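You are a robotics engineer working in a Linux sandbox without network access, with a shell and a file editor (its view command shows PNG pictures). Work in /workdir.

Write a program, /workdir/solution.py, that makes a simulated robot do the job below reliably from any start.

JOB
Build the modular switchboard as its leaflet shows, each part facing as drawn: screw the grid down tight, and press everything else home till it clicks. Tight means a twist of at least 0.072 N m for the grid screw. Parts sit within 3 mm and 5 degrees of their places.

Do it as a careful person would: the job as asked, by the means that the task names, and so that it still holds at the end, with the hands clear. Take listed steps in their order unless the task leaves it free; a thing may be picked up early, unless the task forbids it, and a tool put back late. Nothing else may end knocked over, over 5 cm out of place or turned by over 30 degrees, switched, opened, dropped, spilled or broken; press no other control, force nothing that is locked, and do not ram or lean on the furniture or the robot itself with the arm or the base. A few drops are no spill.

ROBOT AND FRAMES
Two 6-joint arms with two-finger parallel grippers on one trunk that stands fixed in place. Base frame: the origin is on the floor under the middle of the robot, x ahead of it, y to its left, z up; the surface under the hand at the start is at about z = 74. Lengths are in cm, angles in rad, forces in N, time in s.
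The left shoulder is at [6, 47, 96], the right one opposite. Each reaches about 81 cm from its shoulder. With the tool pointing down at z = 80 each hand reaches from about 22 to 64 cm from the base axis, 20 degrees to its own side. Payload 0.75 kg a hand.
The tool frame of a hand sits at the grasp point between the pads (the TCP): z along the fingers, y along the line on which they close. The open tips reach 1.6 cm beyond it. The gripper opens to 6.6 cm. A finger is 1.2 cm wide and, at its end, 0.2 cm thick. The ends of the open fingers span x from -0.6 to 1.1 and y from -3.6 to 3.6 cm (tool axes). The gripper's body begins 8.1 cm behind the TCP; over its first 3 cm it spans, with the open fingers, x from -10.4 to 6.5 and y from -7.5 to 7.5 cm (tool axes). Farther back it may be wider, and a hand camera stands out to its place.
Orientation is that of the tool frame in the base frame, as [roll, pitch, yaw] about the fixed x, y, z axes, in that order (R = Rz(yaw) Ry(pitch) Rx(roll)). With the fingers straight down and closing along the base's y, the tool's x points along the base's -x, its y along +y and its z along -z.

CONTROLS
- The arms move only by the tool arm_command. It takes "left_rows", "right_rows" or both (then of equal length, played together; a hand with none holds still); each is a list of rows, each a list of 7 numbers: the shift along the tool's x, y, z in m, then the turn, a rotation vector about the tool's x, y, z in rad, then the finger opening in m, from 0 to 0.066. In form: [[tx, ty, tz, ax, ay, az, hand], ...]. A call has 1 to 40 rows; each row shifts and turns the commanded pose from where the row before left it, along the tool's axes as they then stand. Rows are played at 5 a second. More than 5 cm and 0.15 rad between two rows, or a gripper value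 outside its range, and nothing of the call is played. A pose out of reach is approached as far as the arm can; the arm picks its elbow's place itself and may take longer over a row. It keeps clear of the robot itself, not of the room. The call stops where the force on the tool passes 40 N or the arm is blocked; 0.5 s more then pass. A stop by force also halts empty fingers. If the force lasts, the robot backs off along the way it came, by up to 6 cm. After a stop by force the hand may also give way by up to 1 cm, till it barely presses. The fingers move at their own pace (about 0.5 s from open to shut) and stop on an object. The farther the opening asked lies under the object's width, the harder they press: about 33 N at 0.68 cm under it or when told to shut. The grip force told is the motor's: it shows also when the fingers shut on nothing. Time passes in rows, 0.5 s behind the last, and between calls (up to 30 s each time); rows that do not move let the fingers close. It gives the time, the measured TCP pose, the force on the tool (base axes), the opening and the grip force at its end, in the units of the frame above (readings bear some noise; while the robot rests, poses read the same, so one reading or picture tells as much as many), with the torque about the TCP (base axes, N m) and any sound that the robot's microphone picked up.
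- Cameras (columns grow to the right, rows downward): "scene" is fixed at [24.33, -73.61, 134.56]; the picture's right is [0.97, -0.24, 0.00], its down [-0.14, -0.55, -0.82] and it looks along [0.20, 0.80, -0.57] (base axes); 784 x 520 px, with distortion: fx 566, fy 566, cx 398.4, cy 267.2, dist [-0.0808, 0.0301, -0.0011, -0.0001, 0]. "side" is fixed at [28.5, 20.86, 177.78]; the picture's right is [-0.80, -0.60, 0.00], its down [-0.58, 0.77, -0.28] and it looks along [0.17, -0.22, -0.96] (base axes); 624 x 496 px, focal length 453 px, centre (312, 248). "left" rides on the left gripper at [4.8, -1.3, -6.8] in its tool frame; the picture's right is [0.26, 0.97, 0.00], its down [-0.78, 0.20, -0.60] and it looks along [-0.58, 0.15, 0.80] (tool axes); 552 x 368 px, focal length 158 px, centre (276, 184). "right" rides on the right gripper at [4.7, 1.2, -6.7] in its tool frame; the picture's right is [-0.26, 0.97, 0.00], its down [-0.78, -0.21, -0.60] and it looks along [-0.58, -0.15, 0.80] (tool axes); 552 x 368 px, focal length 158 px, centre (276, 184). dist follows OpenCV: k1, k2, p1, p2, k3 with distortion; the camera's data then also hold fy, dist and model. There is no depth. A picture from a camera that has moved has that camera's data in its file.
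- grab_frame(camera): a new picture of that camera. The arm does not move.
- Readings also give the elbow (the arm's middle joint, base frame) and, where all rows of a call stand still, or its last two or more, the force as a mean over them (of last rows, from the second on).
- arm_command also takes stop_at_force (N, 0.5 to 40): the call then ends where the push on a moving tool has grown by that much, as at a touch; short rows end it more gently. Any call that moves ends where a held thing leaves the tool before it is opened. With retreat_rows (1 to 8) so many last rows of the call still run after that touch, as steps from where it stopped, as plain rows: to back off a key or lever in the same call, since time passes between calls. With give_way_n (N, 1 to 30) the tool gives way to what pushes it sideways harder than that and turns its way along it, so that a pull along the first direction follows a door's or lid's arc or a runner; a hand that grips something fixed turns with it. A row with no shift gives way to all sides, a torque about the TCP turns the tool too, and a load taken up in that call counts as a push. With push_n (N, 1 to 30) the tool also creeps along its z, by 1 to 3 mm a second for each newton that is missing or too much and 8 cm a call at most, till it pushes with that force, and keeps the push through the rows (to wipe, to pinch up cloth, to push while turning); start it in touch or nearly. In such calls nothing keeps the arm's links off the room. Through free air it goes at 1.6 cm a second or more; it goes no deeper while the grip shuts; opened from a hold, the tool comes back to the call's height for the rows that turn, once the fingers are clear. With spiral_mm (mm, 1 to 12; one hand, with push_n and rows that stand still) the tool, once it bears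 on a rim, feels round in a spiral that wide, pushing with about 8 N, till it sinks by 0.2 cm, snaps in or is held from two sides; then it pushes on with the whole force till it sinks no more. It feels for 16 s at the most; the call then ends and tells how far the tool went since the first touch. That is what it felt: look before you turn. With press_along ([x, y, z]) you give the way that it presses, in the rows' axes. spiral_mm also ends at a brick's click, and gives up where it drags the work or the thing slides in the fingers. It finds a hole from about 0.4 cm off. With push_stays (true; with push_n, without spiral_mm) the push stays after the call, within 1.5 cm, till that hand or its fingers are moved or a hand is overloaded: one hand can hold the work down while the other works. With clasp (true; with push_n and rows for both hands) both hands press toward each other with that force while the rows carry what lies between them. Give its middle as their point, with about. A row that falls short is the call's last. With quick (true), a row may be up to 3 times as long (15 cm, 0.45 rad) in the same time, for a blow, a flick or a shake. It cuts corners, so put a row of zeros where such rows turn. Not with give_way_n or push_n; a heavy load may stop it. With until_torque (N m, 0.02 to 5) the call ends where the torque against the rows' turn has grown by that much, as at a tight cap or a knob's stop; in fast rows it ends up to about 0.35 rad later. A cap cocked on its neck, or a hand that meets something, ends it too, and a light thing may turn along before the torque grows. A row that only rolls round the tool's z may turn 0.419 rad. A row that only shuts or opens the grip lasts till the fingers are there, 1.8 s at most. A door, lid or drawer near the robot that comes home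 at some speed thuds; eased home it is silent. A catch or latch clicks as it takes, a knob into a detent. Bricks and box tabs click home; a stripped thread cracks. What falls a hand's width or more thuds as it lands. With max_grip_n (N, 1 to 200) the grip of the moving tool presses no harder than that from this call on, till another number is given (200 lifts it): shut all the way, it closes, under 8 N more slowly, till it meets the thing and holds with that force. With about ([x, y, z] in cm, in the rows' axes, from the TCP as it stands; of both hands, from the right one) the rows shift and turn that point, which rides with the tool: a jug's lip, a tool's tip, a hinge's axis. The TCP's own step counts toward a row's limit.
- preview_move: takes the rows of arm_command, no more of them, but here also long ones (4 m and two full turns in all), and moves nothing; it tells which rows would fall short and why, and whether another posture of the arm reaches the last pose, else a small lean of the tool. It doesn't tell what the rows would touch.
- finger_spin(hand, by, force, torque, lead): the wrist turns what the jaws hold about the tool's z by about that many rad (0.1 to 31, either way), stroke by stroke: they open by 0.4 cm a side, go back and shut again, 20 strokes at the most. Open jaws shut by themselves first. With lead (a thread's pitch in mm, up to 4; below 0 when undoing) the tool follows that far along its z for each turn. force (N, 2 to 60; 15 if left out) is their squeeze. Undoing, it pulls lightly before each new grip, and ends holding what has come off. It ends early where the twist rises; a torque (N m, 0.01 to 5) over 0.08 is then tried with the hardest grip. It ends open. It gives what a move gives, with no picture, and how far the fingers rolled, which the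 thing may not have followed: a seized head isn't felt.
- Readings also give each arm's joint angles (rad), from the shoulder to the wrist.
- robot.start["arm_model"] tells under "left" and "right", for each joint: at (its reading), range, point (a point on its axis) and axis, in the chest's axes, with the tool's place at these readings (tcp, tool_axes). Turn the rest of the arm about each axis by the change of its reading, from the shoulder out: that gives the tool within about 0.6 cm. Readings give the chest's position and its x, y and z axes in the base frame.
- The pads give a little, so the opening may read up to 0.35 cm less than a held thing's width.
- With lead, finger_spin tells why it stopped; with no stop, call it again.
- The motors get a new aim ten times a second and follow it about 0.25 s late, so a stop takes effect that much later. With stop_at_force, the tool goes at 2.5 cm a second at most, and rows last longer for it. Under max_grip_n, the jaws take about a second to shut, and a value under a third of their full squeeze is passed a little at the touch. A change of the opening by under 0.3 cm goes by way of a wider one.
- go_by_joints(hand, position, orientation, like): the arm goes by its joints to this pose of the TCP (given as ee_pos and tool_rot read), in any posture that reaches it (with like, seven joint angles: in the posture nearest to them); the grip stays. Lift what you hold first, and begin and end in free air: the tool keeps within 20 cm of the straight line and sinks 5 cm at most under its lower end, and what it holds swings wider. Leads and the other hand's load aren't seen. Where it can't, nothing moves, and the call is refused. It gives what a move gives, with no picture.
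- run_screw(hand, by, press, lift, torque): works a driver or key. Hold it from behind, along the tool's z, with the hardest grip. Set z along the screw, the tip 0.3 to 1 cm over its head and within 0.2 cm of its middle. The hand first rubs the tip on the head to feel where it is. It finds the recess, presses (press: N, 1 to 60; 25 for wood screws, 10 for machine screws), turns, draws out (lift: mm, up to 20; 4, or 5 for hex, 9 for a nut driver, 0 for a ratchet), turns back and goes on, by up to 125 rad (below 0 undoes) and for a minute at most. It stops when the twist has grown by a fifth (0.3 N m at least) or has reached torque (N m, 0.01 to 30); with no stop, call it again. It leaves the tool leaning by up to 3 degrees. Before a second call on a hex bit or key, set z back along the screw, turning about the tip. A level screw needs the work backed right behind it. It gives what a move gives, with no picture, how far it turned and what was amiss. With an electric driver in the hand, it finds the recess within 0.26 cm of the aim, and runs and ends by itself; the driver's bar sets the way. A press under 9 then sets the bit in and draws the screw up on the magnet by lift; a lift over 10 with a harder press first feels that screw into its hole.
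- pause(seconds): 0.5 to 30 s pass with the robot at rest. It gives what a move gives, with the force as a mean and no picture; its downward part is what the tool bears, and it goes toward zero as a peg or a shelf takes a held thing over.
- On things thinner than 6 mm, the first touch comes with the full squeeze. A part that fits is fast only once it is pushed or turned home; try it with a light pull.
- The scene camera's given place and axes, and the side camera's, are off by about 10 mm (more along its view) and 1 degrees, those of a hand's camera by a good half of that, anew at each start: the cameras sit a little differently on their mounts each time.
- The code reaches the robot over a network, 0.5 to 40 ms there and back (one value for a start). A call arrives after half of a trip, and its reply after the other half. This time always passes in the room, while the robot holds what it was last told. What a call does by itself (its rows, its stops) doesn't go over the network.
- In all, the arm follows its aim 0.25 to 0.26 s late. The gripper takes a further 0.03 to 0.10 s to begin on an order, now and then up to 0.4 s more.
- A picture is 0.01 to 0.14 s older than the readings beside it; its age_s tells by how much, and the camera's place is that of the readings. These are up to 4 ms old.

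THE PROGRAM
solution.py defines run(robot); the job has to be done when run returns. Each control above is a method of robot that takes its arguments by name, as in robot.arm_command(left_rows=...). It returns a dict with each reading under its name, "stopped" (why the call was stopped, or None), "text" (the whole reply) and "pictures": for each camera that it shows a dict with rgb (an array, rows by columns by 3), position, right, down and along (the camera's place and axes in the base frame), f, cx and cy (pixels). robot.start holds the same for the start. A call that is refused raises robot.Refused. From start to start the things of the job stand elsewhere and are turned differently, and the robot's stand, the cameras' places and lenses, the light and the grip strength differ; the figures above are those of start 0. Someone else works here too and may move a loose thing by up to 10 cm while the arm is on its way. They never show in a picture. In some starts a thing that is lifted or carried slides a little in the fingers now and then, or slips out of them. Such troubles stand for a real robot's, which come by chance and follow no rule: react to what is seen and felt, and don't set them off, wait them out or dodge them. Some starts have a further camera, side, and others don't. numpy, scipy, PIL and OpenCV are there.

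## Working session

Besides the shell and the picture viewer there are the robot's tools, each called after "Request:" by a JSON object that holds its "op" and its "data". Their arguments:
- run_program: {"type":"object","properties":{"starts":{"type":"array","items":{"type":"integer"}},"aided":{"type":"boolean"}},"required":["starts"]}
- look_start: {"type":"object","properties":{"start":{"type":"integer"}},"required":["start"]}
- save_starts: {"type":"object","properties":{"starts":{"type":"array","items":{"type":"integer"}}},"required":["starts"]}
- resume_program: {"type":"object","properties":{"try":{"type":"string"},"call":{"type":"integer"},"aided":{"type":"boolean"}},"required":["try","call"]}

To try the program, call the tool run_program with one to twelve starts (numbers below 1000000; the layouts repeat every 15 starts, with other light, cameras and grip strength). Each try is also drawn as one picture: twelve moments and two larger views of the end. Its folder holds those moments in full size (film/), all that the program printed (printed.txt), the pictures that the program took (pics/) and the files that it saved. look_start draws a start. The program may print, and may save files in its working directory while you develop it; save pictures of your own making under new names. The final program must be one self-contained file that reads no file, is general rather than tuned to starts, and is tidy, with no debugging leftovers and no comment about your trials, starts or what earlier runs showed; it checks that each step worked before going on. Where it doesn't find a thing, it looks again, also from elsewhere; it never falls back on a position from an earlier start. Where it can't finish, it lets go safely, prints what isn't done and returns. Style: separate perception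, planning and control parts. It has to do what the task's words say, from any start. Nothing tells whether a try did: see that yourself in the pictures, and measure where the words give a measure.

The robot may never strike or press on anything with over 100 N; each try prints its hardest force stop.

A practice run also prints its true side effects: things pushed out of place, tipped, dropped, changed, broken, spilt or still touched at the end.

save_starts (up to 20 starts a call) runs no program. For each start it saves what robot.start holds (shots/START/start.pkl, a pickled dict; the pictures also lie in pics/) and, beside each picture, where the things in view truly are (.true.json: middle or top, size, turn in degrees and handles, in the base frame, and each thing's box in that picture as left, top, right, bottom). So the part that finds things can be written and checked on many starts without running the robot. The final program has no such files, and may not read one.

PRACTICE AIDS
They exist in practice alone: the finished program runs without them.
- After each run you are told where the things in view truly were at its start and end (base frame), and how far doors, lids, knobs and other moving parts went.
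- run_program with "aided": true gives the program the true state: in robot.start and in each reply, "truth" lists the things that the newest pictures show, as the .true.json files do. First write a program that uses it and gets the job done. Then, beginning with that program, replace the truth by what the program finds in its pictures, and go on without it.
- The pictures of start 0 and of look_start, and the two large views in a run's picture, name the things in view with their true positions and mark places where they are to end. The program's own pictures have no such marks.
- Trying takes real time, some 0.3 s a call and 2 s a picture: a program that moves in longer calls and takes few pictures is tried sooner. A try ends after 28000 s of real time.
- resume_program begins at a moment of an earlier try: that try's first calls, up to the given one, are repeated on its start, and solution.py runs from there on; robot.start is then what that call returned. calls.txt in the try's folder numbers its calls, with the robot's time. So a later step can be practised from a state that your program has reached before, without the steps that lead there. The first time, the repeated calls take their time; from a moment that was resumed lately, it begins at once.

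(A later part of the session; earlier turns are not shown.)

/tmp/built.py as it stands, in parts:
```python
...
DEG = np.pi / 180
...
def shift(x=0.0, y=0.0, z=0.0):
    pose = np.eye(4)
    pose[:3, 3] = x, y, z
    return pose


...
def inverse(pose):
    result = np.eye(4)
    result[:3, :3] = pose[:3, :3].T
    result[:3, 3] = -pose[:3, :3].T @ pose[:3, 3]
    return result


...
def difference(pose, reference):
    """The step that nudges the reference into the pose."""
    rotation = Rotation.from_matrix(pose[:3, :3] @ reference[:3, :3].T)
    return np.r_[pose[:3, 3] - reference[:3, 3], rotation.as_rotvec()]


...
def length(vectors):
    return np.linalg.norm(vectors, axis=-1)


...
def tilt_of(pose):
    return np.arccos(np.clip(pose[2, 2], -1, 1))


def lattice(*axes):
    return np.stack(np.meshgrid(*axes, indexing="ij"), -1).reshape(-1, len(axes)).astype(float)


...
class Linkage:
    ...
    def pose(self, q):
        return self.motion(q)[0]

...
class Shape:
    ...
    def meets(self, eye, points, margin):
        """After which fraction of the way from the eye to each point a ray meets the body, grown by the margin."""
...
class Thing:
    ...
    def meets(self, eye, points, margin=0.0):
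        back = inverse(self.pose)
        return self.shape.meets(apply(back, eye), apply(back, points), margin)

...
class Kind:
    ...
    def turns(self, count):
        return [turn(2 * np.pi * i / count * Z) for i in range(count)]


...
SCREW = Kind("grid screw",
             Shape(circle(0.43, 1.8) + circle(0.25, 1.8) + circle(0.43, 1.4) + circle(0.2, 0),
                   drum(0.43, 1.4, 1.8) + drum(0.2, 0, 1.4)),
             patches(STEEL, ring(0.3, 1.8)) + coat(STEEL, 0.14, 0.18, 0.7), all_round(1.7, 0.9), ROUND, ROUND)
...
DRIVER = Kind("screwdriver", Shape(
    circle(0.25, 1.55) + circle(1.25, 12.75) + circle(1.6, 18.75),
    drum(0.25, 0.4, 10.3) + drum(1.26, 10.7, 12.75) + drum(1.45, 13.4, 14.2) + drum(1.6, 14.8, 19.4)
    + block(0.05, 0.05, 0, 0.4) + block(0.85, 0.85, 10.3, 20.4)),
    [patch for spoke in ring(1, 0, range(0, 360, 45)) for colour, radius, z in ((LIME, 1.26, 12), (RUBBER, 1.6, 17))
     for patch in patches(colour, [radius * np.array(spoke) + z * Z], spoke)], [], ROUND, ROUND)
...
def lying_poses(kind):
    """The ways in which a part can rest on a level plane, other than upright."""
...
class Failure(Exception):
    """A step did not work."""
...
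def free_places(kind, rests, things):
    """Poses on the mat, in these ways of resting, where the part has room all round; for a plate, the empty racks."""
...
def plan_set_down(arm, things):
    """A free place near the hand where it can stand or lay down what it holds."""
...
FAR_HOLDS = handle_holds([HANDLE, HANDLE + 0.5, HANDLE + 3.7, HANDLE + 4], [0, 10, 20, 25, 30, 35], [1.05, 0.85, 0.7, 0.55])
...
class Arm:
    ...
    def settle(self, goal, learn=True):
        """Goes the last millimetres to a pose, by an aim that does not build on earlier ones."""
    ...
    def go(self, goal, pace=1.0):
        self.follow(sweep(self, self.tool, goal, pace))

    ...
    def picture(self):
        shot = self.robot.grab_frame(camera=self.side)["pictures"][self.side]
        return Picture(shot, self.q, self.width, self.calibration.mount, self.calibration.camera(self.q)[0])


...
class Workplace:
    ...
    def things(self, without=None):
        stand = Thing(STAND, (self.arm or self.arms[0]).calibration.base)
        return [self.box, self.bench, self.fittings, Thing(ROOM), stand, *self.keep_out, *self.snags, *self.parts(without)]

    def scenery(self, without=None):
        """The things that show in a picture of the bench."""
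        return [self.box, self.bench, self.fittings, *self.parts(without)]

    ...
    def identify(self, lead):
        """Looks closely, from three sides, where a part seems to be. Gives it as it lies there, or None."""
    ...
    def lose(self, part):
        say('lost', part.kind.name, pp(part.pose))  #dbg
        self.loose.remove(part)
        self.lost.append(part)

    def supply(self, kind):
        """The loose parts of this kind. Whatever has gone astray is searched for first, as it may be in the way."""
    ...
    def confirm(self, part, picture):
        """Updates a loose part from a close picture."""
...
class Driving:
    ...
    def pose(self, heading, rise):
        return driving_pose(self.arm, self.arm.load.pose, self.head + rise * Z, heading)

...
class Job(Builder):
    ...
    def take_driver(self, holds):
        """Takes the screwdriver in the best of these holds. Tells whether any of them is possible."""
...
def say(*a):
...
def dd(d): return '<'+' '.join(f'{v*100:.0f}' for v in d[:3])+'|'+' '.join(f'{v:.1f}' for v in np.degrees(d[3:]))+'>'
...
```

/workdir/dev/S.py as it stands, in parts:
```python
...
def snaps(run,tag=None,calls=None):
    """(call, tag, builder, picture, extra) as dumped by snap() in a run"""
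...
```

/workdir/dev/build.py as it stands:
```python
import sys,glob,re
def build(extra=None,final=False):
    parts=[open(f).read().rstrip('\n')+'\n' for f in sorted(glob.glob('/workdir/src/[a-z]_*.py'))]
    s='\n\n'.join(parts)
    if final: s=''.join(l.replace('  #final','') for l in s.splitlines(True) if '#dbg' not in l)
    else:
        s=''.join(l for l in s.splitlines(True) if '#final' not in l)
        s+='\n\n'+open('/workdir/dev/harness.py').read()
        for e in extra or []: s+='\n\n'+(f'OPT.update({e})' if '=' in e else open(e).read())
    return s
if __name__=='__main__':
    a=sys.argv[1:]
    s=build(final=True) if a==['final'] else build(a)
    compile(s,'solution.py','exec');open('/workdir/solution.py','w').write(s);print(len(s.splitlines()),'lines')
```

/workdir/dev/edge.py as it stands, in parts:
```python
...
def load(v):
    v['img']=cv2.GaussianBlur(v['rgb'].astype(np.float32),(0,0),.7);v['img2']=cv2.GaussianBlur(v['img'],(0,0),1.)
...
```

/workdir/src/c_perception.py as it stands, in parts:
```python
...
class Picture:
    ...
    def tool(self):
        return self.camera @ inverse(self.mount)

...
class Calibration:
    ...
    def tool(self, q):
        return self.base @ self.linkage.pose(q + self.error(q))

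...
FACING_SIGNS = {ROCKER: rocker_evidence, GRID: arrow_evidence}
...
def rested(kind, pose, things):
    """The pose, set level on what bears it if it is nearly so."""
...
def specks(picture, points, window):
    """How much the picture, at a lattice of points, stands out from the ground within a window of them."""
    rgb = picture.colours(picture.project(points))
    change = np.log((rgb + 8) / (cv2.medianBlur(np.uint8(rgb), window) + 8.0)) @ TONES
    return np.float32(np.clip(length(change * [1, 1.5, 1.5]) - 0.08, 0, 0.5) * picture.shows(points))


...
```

View /workdir/v/a.png

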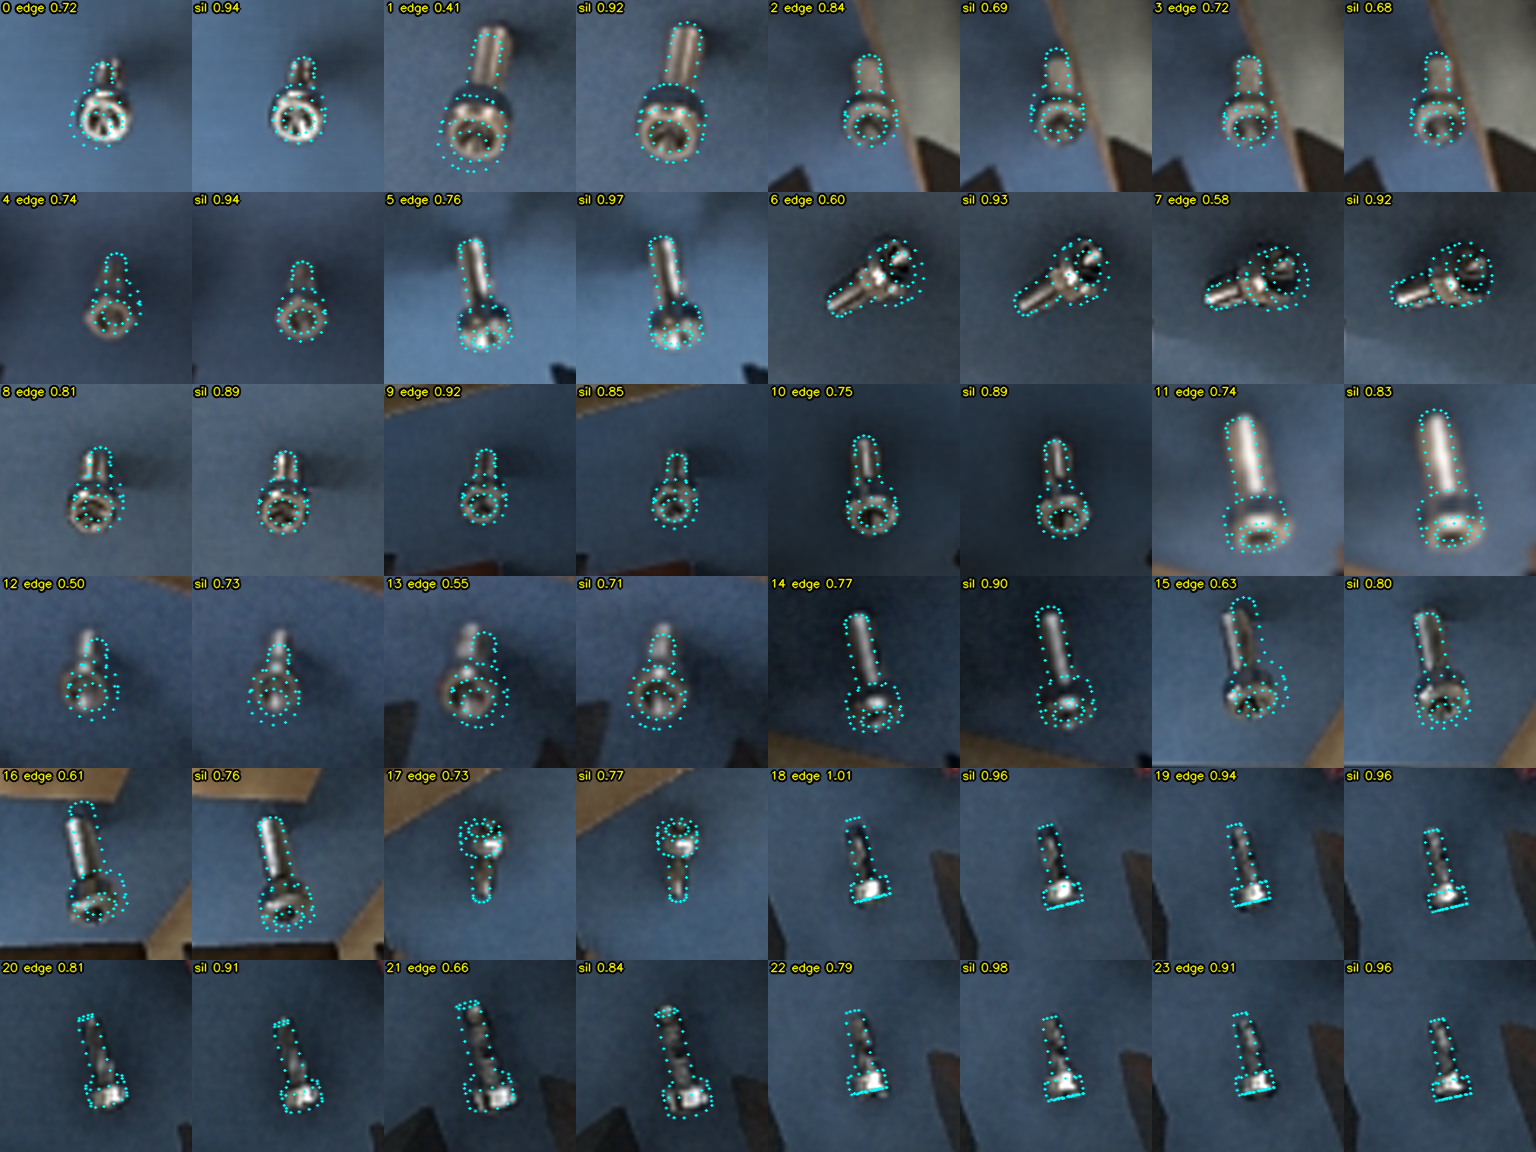

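```bash
cd /workdir && grep -E "PLAN|FAILURE|held|set down| at " runs/068_start99/say.txt | sed -n '/^\[411\]/,$p' | cut -c1-190 | head -40; sed -n '/^class Part/,+22p' src/b_models.py; sed -n 645,653p src/c_perception.py
```

```text
[411] PLAN grid screw [16.99 -35.65 -0.02] y-0.0 t0.0 right 10.33 True tool [16.74 -35.21 2.75] y-60.0 t42.0 [-0.25 8.56 6.42] y60.0 t42.0
[422] at <2 -3 -7|0.1 -0.2 -0.1> [8.2 5. -3.3]
[425] FAILURE the fingers missed the grid screw
[426] PLAN grid screw [16.77 -34.98 -0.02] y-0.0 t0.0 right 11.35 True tool [16.77 -35.48 2.75] y90.0 t42.0 [-0.25 8.56 6.42] y60.0 t42.0
[430] FAILURE the grid screw is not where it was
[449] PLAN grid screw [17. -36.23 0.21] y60.0 t80.6 right 51.87 [-5.65 -26.78 0.2 ] y-150.0 t80.6 tool [18.17 -37. 1.63] y165.0 t2.6 [-6.34 -25.58 1.62] y-60.0 t2.6
[457] at <2 -6 4|-0.0 -0.0 0.1> [-12.4 -3.4 2.5]
[460] held 35 47 <5 -43 -3|5.2 -0.2 14.9> w 0.81
[468] set down <4 10 20|0.2 -0.2 -0.1> [-0.8 -1. 11. ]
[470] PLAN grid screw [-5.65 -26.78 0.2 ] y-150.0 t80.6 right 26.02 True tool [-6.87 -24.67 1.61] y120.0 t26.6 [-0.86 8.5 6.29] y30.0 t54.0
[473] FAILURE the grid screw or a part beside it lies otherwise than it seemed
[492] PLAN grid screw [-5.59 -26.92 0.2 ] y-152.3 t78.4 right 25.27 True tool [-6.69 -24.81 1.71] y117.9 t24.4 [-0.86 8.5 6.29] y30.0 t54.0
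[495] FAILURE the grid screw or a part beside it lies otherwise than it seemed
[514] PLAN grid screw [-5.51 -27.04 0.2 ] y-152.1 t84.6 right 28.07 True tool [-6.69 -24.79 1.44] y118.2 t30.6 [-0.86 8.5 6.29] y30.0 t54.0
[517] FAILURE the grid screw or a part beside it lies otherwise than it seemed
[536] PLAN grid screw [-5.39 -27.02 0.19] y-152.2 t89.4 right 54.4 [-5.65 -26.78 0.2 ] y-150.0 t80.6 tool [-6.38 -25.12 1.58] y117.8 t5.4 [-6.6 -25.13 1.9 ] y120.0 t3.4
[544] at <6 8 6|0.2 -0.1 -0.1> [1.8 1.5 3.9]
[547] held 25 36 <-2 -5 -2|5.5 -0.0 0.0> w 0.78
[554] set down <1 -5 -2|-0.1 -0.0 -0.3> [-3.3 -4.6 4.2]
[556] PLAN grid screw [-5.65 -26.78 0.2 ] y-150.0 t80.6 right 26.02 True tool [-6.87 -24.67 1.61] y120.0 t26.6 [-0.86 8.5 6.29] y30.0 t54.0
[559] FAILURE the grid screw or a part beside it lies otherwise than it seemed
[578] PLAN grid screw [-5.58 -26.53 0.2 ] y-149.5 t82.1 right 26.68 True tool [-6.84 -24.39 1.54] y120.5 t28.1 [-0.86 8.5 6.29] y30.0 t54.0
[581] FAILURE the grid screw or a part beside it lies otherwise than it seemed
[600] PLAN grid screw [-5.51 -26.61 0.2 ] y-148.7 t77.8 right 16.14 True tool [-6.78 -24.54 1.45] y121.2 t23.8 [-0.62 8.64 6.29] y30.0 t54.0
[603] FAILURE the grid screw or a part beside it lies otherwise than it seemed
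[622] PLAN grid screw [-5.42 -26.7 0.19] y-150.5 t84.0 right 27.64 True tool [-6.66 -24.51 1.45] y119.4 t30.0 [-0.86 8.5 6.29] y30.0 t54.0
[625] FAILURE the grid screw or a part beside it lies otherwise than it seemed
[644] PLAN white rocker switch [-3.47 -16.13 -0.01] y102.7 t0.2 right 5.01 [ 5.9 -21.5 0. ] y-150.0 t0.0 tool [-3.15 -16.05 4.12] y12.7 t0.2 [ 5.73 -21.21 4.13] y120.0 t0.0
[652] at <-6 -12 -0|-0.4 0.2 0.0> [3.8 5.2 -2.6]
[655] held 63 64 <-1 1 -2|-0.3 -0.2 0.2> w 4.38
[662] set down <-4 7 -13|0.1 0.1 -0.1> [-3.4 -2. 0. ]
[664] PLAN grid screw [-5.41 -26.79 0.18] y-152.1 t88.6 right 53.85 [-3.1 -19.4 0.2] y180.0 t80.6 tool [-6.4 -24.91 1.6 ] y117.9 t4.6 [-3.1 -17.5 1.9] y90.0 t3.4
[673] at <6 8 10|0.2 -0.2 -0.1> [1.3 1.3 4.4]
[676] held 21 35 <1 3 1|-1.0 -0.1 0.3> w 0.78
[683] set down <1 2 -6|-0.2 0.1 0.0> [-5. -5.8 2.9]
[685] PLAN grid screw [-3.1 -19.4 0.2] y180.0 t80.6 left 25.29 True tool [-3.1 -16.96 1.61] y90.0 t26.6 [-0.99 9. 6.29] y-0.0 t54.0
[697] at <72 -25 176|-1.3 0.3 1.9> [-1. 3.7 21.7]
[697] FAILURE something keeps the hand from the grid screw
[725] PLAN grid screw [-2.93 -19.09 0.21] y180.0 t80.6 left 25.13 True tool [-2.93 -16.65 1.62] y90.0 t26.6 [-0.99 9. 6.29] y-0.0 t54.0
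[733] at <3 -8 9|-0.3 -0.1 -0.1> [-4. 4.5 2.3]
class Part(Thing):
    def __init__(self, kind, pose):
        super().__init__(kind.shape, pose)
        self.kind = kind
        self.evidence = 0.0  # the log odds that it faces this way and not the other, where only a small sign tells
        self.inspected = False

    @property
    def exposed(self):
        """Whether it is small and stands outside the box, where a touch would topple it."""
        return self.shape.radius < 6 and (abs(self.pose[:2, 3]) > [BOX_X, BOX_Y]).any()


CAP_FOOT, CAP_TOP, ROUND = 2.3, 3.5, 12


def module(name, slots, colour, marks, edges=(), solids=(), symmetry=1):
    cap, body = slots * PITCH / 2 - 0.015, slots * PITCH / 2 - 0.215
    shape = Shape([*frame(1.92, body, 0, CAP_FOOT), *frame(2.25, cap, CAP_FOOT, CAP_TOP), *edges],
                  [*block(1.92, body, 0, CAP_FOOT), *block(2.25, cap, CAP_FOOT, CAP_TOP), *solids])
    spots = marks + coat(colour, 2.25, cap, 2.9) + coat(BLACK, 1.92, body, 0.8) + patches(BLACK, [(0, 0, 0)], -Z)
    grips = [((0, 0, z), line, width) for z in (3.0, 3.4, 2.6) for line, width in ((X, 4.5), (Y, 2 * cap))]
    return Kind(name, shape, spots, grips, 2 * slots, symmetry)
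def verify_part(pictures, lead, things):
    """The part that close pictures show near a lead, or None; no other kind of its size may match better."""
    marked = [recognise(pictures, lead, things), find_fallen(pictures, lead.kind, lead.middle, 2.5, things)]
    mark, part = max(marked, key=lambda entry: entry[0] + 0.05 * (entry is marked[0]))
    if mark < SURE - 0.05:
        return None
    rivals = {seat.kind for seat in leaflet() if np.allclose(seat.kind.shape.high[:2], part.shape.high[:2])} - {part.kind}
    return part if all(examine(pictures, kind, part.pose, things)[0] < mark + 0.06 for kind in rivals) else None
```

```bash
cd /workdir && sed -n 536,547p src/c_perception.py && cat > /tmp/a.py <<'E'
from dev.ed import sub
sub('c','''def verify_screw(pictures, lead, things):''','''def outline_screw(picture, screw, least):
    """The screw's pose, slid over the ground to where its silhouette matches, if it does so at least that well.

    On plain ground this is truer than its edges, which glints lead astray.
    """
    points = screw.middle + 0.05 * lattice(*[range(-52, 53)] * 2, [0])
    figure = cv2.GaussianBlur(np.float32(screw.meets(picture.eye, points) < 2).reshape(105, 105), (0, 0), 1.5)
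    patch = specks(picture, points.reshape(105, 105, 3), 45)
    _, mark, _, corner = cv2.minMaxLoc(cv2.matchTemplate(patch, figure[14:-14, 14:-14], cv2.TM_CCOEFF_NORMED))
    return shift(*0.05 * np.subtract(corner[::-1], 14)) @ screw.pose if mark > least else screw.pose


def verify_screw(pictures, lead, things):''')
sub('b','''        self.inspected = False
''','''        self.inspected = False
        self.elusive = False  # whether it has once seemed to be gone though it was in its place
''')
sub('f','''                    if found := self.identify(lead):
''','''                    if found := self.identify(lead):
                        found.elusive = length(found.middle - part.middle) < 0.6
''')
sub('f','''        for part in list(self.loose):
            tops =''','''        for part in [part for part in self.loose if part.kind is not SCREW and not part.elusive]:
            tops =''')
sub('f','''if plain.all() and part.kind is not SCREW and recognise''','''if plain.all() and recognise''')
sub('f','''        if part.kind in FACING_SIGNS:
            seen.evidence +=''','''        if part.kind is SCREW:
            seen.pose = rested(SCREW, seen.pose, self.scenery(part)) if tilt_of(seen.pose) > 1 else seen.pose
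            seen.pose = outline_screw(picture, seen, max(mark, 0.7))
            say('outline', dd(difference(seen.pose, part.pose)))  #dbg
        if part.kind in FACING_SIGNS:
            seen.evidence +=''')
sub('f','''            if np.isinf(carry.cost):
                self.lose(part)
                self.snags.clear()
                raise Failure(f"no hand can take the {part.kind.name} where it lies")
''','''            if np.isinf(carry.cost):
                self.reconsider(part)
''')
sub('f','''    def let_go(self, pose):''','''    def reconsider(self, part):
        """Fails so that a part which no hand can take, as things seem to lie, is looked at afresh."""
        self.lose(part)
        self.snags.clear()
        raise Failure(f"no hand can take the {part.kind.name} where it lies")

    def let_go(self, pose):''')
sub('f','''                raise Failure("the hand cannot take the screwdriver where it lies")
''','''                self.reconsider(*self.supply(DRIVER))
''')
sub('f','''            if np.isinf(carry.cost) or not (self.take_driver([carry.held]) or self.take_driver(FAR_HOLDS)):
                break
''','''            if np.isinf(carry.cost) or not (self.take_driver([carry.held]) or self.take_driver(FAR_HOLDS)):
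                self.reconsider(driver)
''')
sub('f','''place, fall = plan_set_down(arm, self.things()), 0''','''place, fall = plan_set_down(arm, self.things())''')
sub('f','attempts=14','attempts=30')
sub('d','''    """A free place near the hand where it can stand or lay down what it holds."""
    kind = arm.load.kind
    lying = [rest @ t for rest in lying_poses(kind) for t in kind.turns(kind.outlines)]
    for rests in ([shift()], lying):
        places = free_places(kind, rests, things)
        tools = places @ inverse(arm.load.pose)
''','''    """A free place near the hand where it can stand or lay down what it holds, and how high above it to let go."""
    kind = arm.load.kind
    lying = [rest @ t for rest in lying_poses(kind) for t in kind.turns(kind.outlines)]
    for rests, fall in (([shift()], 0), (lying, 0), ([shift(), *lying], 0.5), ([shift(), *lying], 1.2)):
        places = free_places(kind, rests, things)
        tools = shift(z=fall) @ places @ inverse(arm.load.pose)
''')
sub('d','''            return places[near[costs.argmin()]]
''','''            return places[near[costs.argmin()]], fall
''')
sub('e','''        """Settles at a pose; where the tool stops short of it, it is aimed past it."""
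        self.settle(goal)
        aim = goal
        for _ in range(2):
            if 0.15 < length(goal[:3, 3] - self.tool[:3, 3]) < 0.7:
''','''        """Settles at a pose; where the tool stops short of it, and not against something, it is aimed past it."""
        if not self.strained:
            self.settle(goal)
        aim = goal
        for _ in range(2):
            if 0.15 < length(goal[:3, 3] - self.tool[:3, 3]) < 0.7 and not self.strained:
''')
sub('e','''    def twist_about(self, point):''','''    @property
    def strained(self):
        """Whether the force on the tool is more than the joints' friction can feign."""
        return length(self.force) > 28

    def twist_about(self, point):''')
E
python3 - < /tmp/a.py; grep -h "^\[[0-9]*\] at " runs/06[4-8]*/say.txt | python3 -c "
import sys,re,numpy as np
F=[np.linalg.norm([float(x) for x in l.split('[')[-1].strip(']\n').split()]) for l in sys.stdin]
print(len(F),np.percentile(F,[50,90,99]),np.sort(F)[-6:])"
cat > /tmp/a.py <<'E'
from dev.S import *
np.set_printoptions(precision=2,suppress=True,linewidth=200)
last=None
for i,t,J,p,x in snaps('068_start99','hold',range(733,2000)): last=i,J
i,J=last;print(i,J.arm.load.pose,J.arm.width)
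t=time.time();r=plan_set_down(J.arm,J.things());print(r,time.time()-t)
for i,t,J,p,x in snaps('068_start99','confirm'):
    part=x[0] if isinstance(x,tuple) else x
    if part.kind is SCREW and i in (415,420,455,539,625,731):
        try: J.confirm(part,p)
        except Failure as e: print(e)
        print(i,part.pose[:3,3],tilt_of(part.pose)/DEG)
E
python3 - < /tmp/a.py
```

```text
def rested(kind, pose, things):
    """The pose, set level on what bears it if it is nearly so."""
    for rest in (shift(), *lying_poses(kind)[:1]):
        if abs(tilt_of(pose) - tilt_of(rest)) < 0.4 / kind.shape.radius:
            hinge = unit(np.cross(Z, pose[:3, 2])) * (tilt_of(rest) - tilt_of(pose))
            level = nudged(pose @ shift(*kind.shape.middle), np.r_[0, 0, 0, hinge]) @ shift(*-kind.shape.middle)
            feet = apply(level, kind.shape.edges[:, 0])
            gap = (feet - ground_under(feet, things))[:, 2].min()
            if abs(gap) < 0.4 and not kind.plate:
                return shift(z=-gap) @ level
    return pose

686 [ 5.25309327 11.16624102 18.14057165] [19.91105221 20.29507329 22.03587983 28.29045776 29.9934993  30.25128096]
819 [[-0.57 -0.05 -0.82  1.18]
 [ 0.01  1.   -0.07  0.03]
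 [ 0.82 -0.05 -0.57  1.96]
 [ 0.    0.    0.    1.  ]] 0.78
(array([[ 0.  , -1.  ,  0.  , -9.1 ],
       [ 0.16,  0.  ,  0.99, 13.6 ],
       [-0.99, -0.  ,  0.16,  0.2 ],
       [ 0.  ,  0.  ,  0.  ,  1.  ]]), 0) 1.8576316833496094
[0] confirm grid screw 0.63 <-7 47 -0|0.0 -0.0 -0.0> 0.0
[0] outline <-12 12 -0|0.0 -0.0 -0.0>
415 [ 16.87 -35.52  -0.02] 0.01868669008069217
[0] confirm grid screw 0.61 <-15 20 -0|0.0 0.0 -0.0> 0.0
[0] outline <-10 -20 -0|0.0 0.0 -0.0>
420 [ 16.82 -35.38  -0.02] 0.028385521730259423
[0] confirm grid screw 0.63 <8 -15 -3|-1.8 -3.0 1.1> 0.0
[0] outline <7 -14 1|0.0 0.5 1.1>
455 [ 17.05 -36.39   0.21] 80.6
[0] confirm grid screw 0.81 <-2 8 -0|-0.5 -0.2 1.3> 0.0
[0] outline <-13 14 2|7.8 4.2 1.3>
539 [ -5.52 -26.88   0.21] 80.6
[0] confirm grid screw 0.91 <1 -9 -0|-4.1 -2.1 -1.6> 0.0
[0] outline <-15 3 2|2.9 1.7 -1.6>
625 [ -5.56 -26.68   0.21] 80.6
[0] confirm grid screw 0.77 <3 -45 -0|-7.0 0.0 0.0> 0.0
[0] outline <8 1 -1|-4.7 0.0 0.0>
731 [ -2.92 -19.21   0.21] 80.6
```

```bash
cd /workdir && python3 dev/build.py final && awk 'length>120 {print length": "$0}' solution.py | sed 's/: */: /' | cut -c1-140; head -32 solution.py
```

```text
3085 lines
121: s * np.arctan2(p * m[..., 1, 2], p * m[..., 0, 2]), p * np.arccos(np.clip(m[..., 2, 2], -1, 1)),
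124: + patches(BRASS, lattice([0], [-1, 0, 1], [1.35])) + patches(colour, lattice([0], [-2, -1, 0, 1, 2], [0]), -Z))
122: sum((circle(r, z, x, y) for r, (x, y, z) in zip((0.26, 0.22, 0.18), FAN_DOTS)), []), drum(0.3, CAP_TOP, 4.5))
125: return (inside == pixels).all(-1) & (between | ~self.fingers[inside[..., 1].astype(int), inside[..., 0].astype(int)])
126: return max((locate([picture], guess, covariance, (3, 2, 2), others) for guess in guesses), key=lambda fit: fit.score).pose
123: coarse = lattice(low[0] + CELL * (4 * np.arange(rows) + 1.5), low[1] + CELL * (4 * np.arange(columns) + 1.5), [height])
123: part.evidence = FACING_SIGNS[kind](pictures, part, others) if kind in FACING_SIGNS and tilt_of(pose) < 0.5 else 0.0
124: marked.append((fit.found / max(fit.sought + 3, 0.75 * unhidden) + 0.25 - colour_miss(pictures, part, others), part))
123: """The edges that none of the things explains, widened to so many pixels, as cosines and sines of twice their angle."""
121: """For each point, how much the pictures speak for an edge through it along each of the WAYS, and for each colour."""
124: index, fractions = np.divmod(np.interp(np.arange(0.5, 80) / 80 * ends[-1], np.r_[0, ends], range(len(ends) + 1)), 1)
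121: offsets = layers * len(points) + np.round(apply(pose, np.r_[samples, spots[:, :3]]) / cell).astype(int) @ strides
123: rises = (ground[np.round(0.8 * feet[:, :2] / cell).astype(int) @ strides[:2, None] + columns] - feet[:, 2:]).max(0)
122: rivals = {seat.kind for seat in leaflet() if np.allclose(seat.kind.shape.high[:2], part.shape.high[:2])} - {part.kind}
121: """The screw that close pictures show near a lead, or None. One that lies has to match in edges and in silhouette."""
121: total, weights = total + weight * specks(picture, points.reshape(len(axis), -1, 3), 11).ravel(), weights + weight
122: best = max([best, *moved([0], [-0.3, 0], swings), *moved([-0.4, 0.4], [0, 0.4], swings[[1, 3, 4, 6]])], key=merit)
124: change = np.log((picture.colours(picture.project(points)) + 15) / (background.colours(background.project(behind)) + 15))
122: """The tool pose, leant towards the shoulder about a point of its frame as far as it takes for the arm to reach it."""
123: tools[:, :3, 3] = target - tools[:, :3, :3] @ (eye + distance * apply(turn(glance * outward), unit(Z - 0.2 * outward)))
122: room = np.minimum([clearance(body, at, [part]) for at in poses], finger_distance(rim, opening).min(-1)).min(0)
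127: carries.append(Carry(total[i], arm, inverse(pose) @ takes[i], openings[i], inverse(tools[grasp]), widths[grasp], goal))
124: FAR_HOLDS = handle_holds([HANDLE, HANDLE + 0.5, HANDLE + 3.7, HANDLE + 4], [0, 10, 20, 25, 30, 35], [1.05, 0.85, 0.7, 0.55])
124: costs = strain(arm, tools) + 10 * (1 + tools[:, 2, 2]) - 16 * length(fingertip[:2]) + 2 * abs(fingertip[2] - HANDLE)
121: """Joint angles with room for the wrist to bend up or down like this, on the way from the shoulder to the box."""
121: rows = [[*np.round(np.divide(step, [100, 100, 100, 1, 1, 1]), 7).tolist(), self.opening / 100] for step in steps]
122: orientation=Rotation.from_matrix(pose[:3, :3]).as_euler("xyz").tolist(),
123: """Presses down towards a pose, and lets up. Each joint is aimed ahead by what it yields, so nothing is dragged."""
128: self.steer(self.aims([self.calibration.joints(goal)])[-1] - np.outer([0, 0, 0.25, 0.5, 0.75, 1, 1, 1, 1, 0.5, 0], bend))
128: PECKS = ring(0, 0)[:2] + ring(0.1, 0, (0, 120, 240, 60, 180, 300)) + ring(0.2, 0, range(0, 360, 45))  # where to feel for a hole
123: return [self.box, self.bench, self.fittings, Thing(ROOM), stand, *self.keep_out, *self.snags, *self.parts(without)]
127: for x, y in ((13, -10), (12, -34), (2, -19), (-9, -13), (-9, -31), (3, -37), (14, -21), (-12, -2), (11, 27), (-4, 27)):
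124: areas = [(np.maximum(low, around[:2] - 14), np.minimum(high, around[:2] + 14), z) for low, high, z in areas]
127: for (target, distance), side in zip(search_pattern(part.middle)[:views], itertools.cycle(ring(0.5, 0, (0, 120, 240)))):
126: arm.holds = [nudged(part.pose, share * unturned) for share in np.linspace(0, 1, int(length(unturned[3:]) / 0.12) + 1)]
121: room = clearance(hand_points(arm.width + gap, arm.calibration.mount), shift(z=0.3) @ arm.tool, self.things())
128: """Brings the load over its seat by sight, turned or shifted by the twist. Gives that pose as the arm has to take it."""
127: room = clearance(hand_points(arm.width, arm.calibration.mount), shift(z=seat.release - rise) @ tool, self.things())
131: return max(abs(step[:2]).max() + 0.7 * radius * abs(step[5]), abs(step[2]) / 4, length(step[3:5]) * min(radius, 2))
123: """Looks at the held screw against the mat, near this tool pose, and so finds which way it leans in the fingers."""
122: screw.pose = nudged(screw.pose, np.r_[tip - screw.pose[:3, 3], np.cross(screw.pose[:3, 2], unit(head - tip))])
129: if self.peck(target, seat.entry, 0.2, spots) and self.peck(inverse(self.grid_play) @ target, ledge, 0.15, PECKS[:8]):
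123: """Lowers a load that is past the rim as far as the fingers may go, and pushes. Tells whether it is nearly home."""
123: """Tries the load at these spots round its seat. Tells whether it is in; a plate may be left hanging on the rim."""
121: for count, spots in enumerate([PECKS[:2], PECKS[1:5], PECKS[:1] + PECKS[5:8], PECKS[8:]] if module else [PECKS]):
126: part, carry = plan_carry(self.arms, parts, shift(z=seat.release) @ self.place_of(seat), self.things(), self.loose)
121: """Shifts the grid under its slack screws to the middle of the box; elsewhere the cover would jam the modules."""
124: drop = -arm.tool[2, :3] * (apply(arm.tool, FINGERTIP)[2] - apply(place, arm.load.shape.corners())[:, 2].min() - 0.5)
121: sights = [(self.picture_from(view), background, arm.tool @ arm.load.pose) for view, background in self.views]
121: """Takes the screwdriver across the fingers, by way of the empty rack where it lies far off, and stands it up."""
121: """Lays the screwdriver back into its rest; by way of the empty rack, for another hold, where that is far off."""
122: if length(apply(driver.pose, [0 * Z, HANDLE * Z]) - apply(self.driver_home, [0 * Z, HANDLE * Z])).max() < 2.5:
"""Builds the modular switchboard of the leaflet with two arms and their hand cameras.

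Lengths are in cm, angles in rad, poses are 4 x 4 matrices. The work frame has its origin under the
middle of the wall box, on the mat, with x away from the robot, y to its left and z up.

The file has five parts: geometry, models, perception, planning and control.
"""
import collections
import contextlib
import functools
import itertools
from dataclasses import dataclass, field, replace

import cv2
import numpy as np
from scipy.spatial.transform import Rotation

# ======================================================================================
# Geometry
# ======================================================================================

DEG = np.pi / 180
X, Y, Z = np.eye(3)


def shift(x=0.0, y=0.0, z=0.0):
    pose = np.eye(4)
    pose[:3, 3] = x, y, z
    return pose


def turn(rotation_vector):
```

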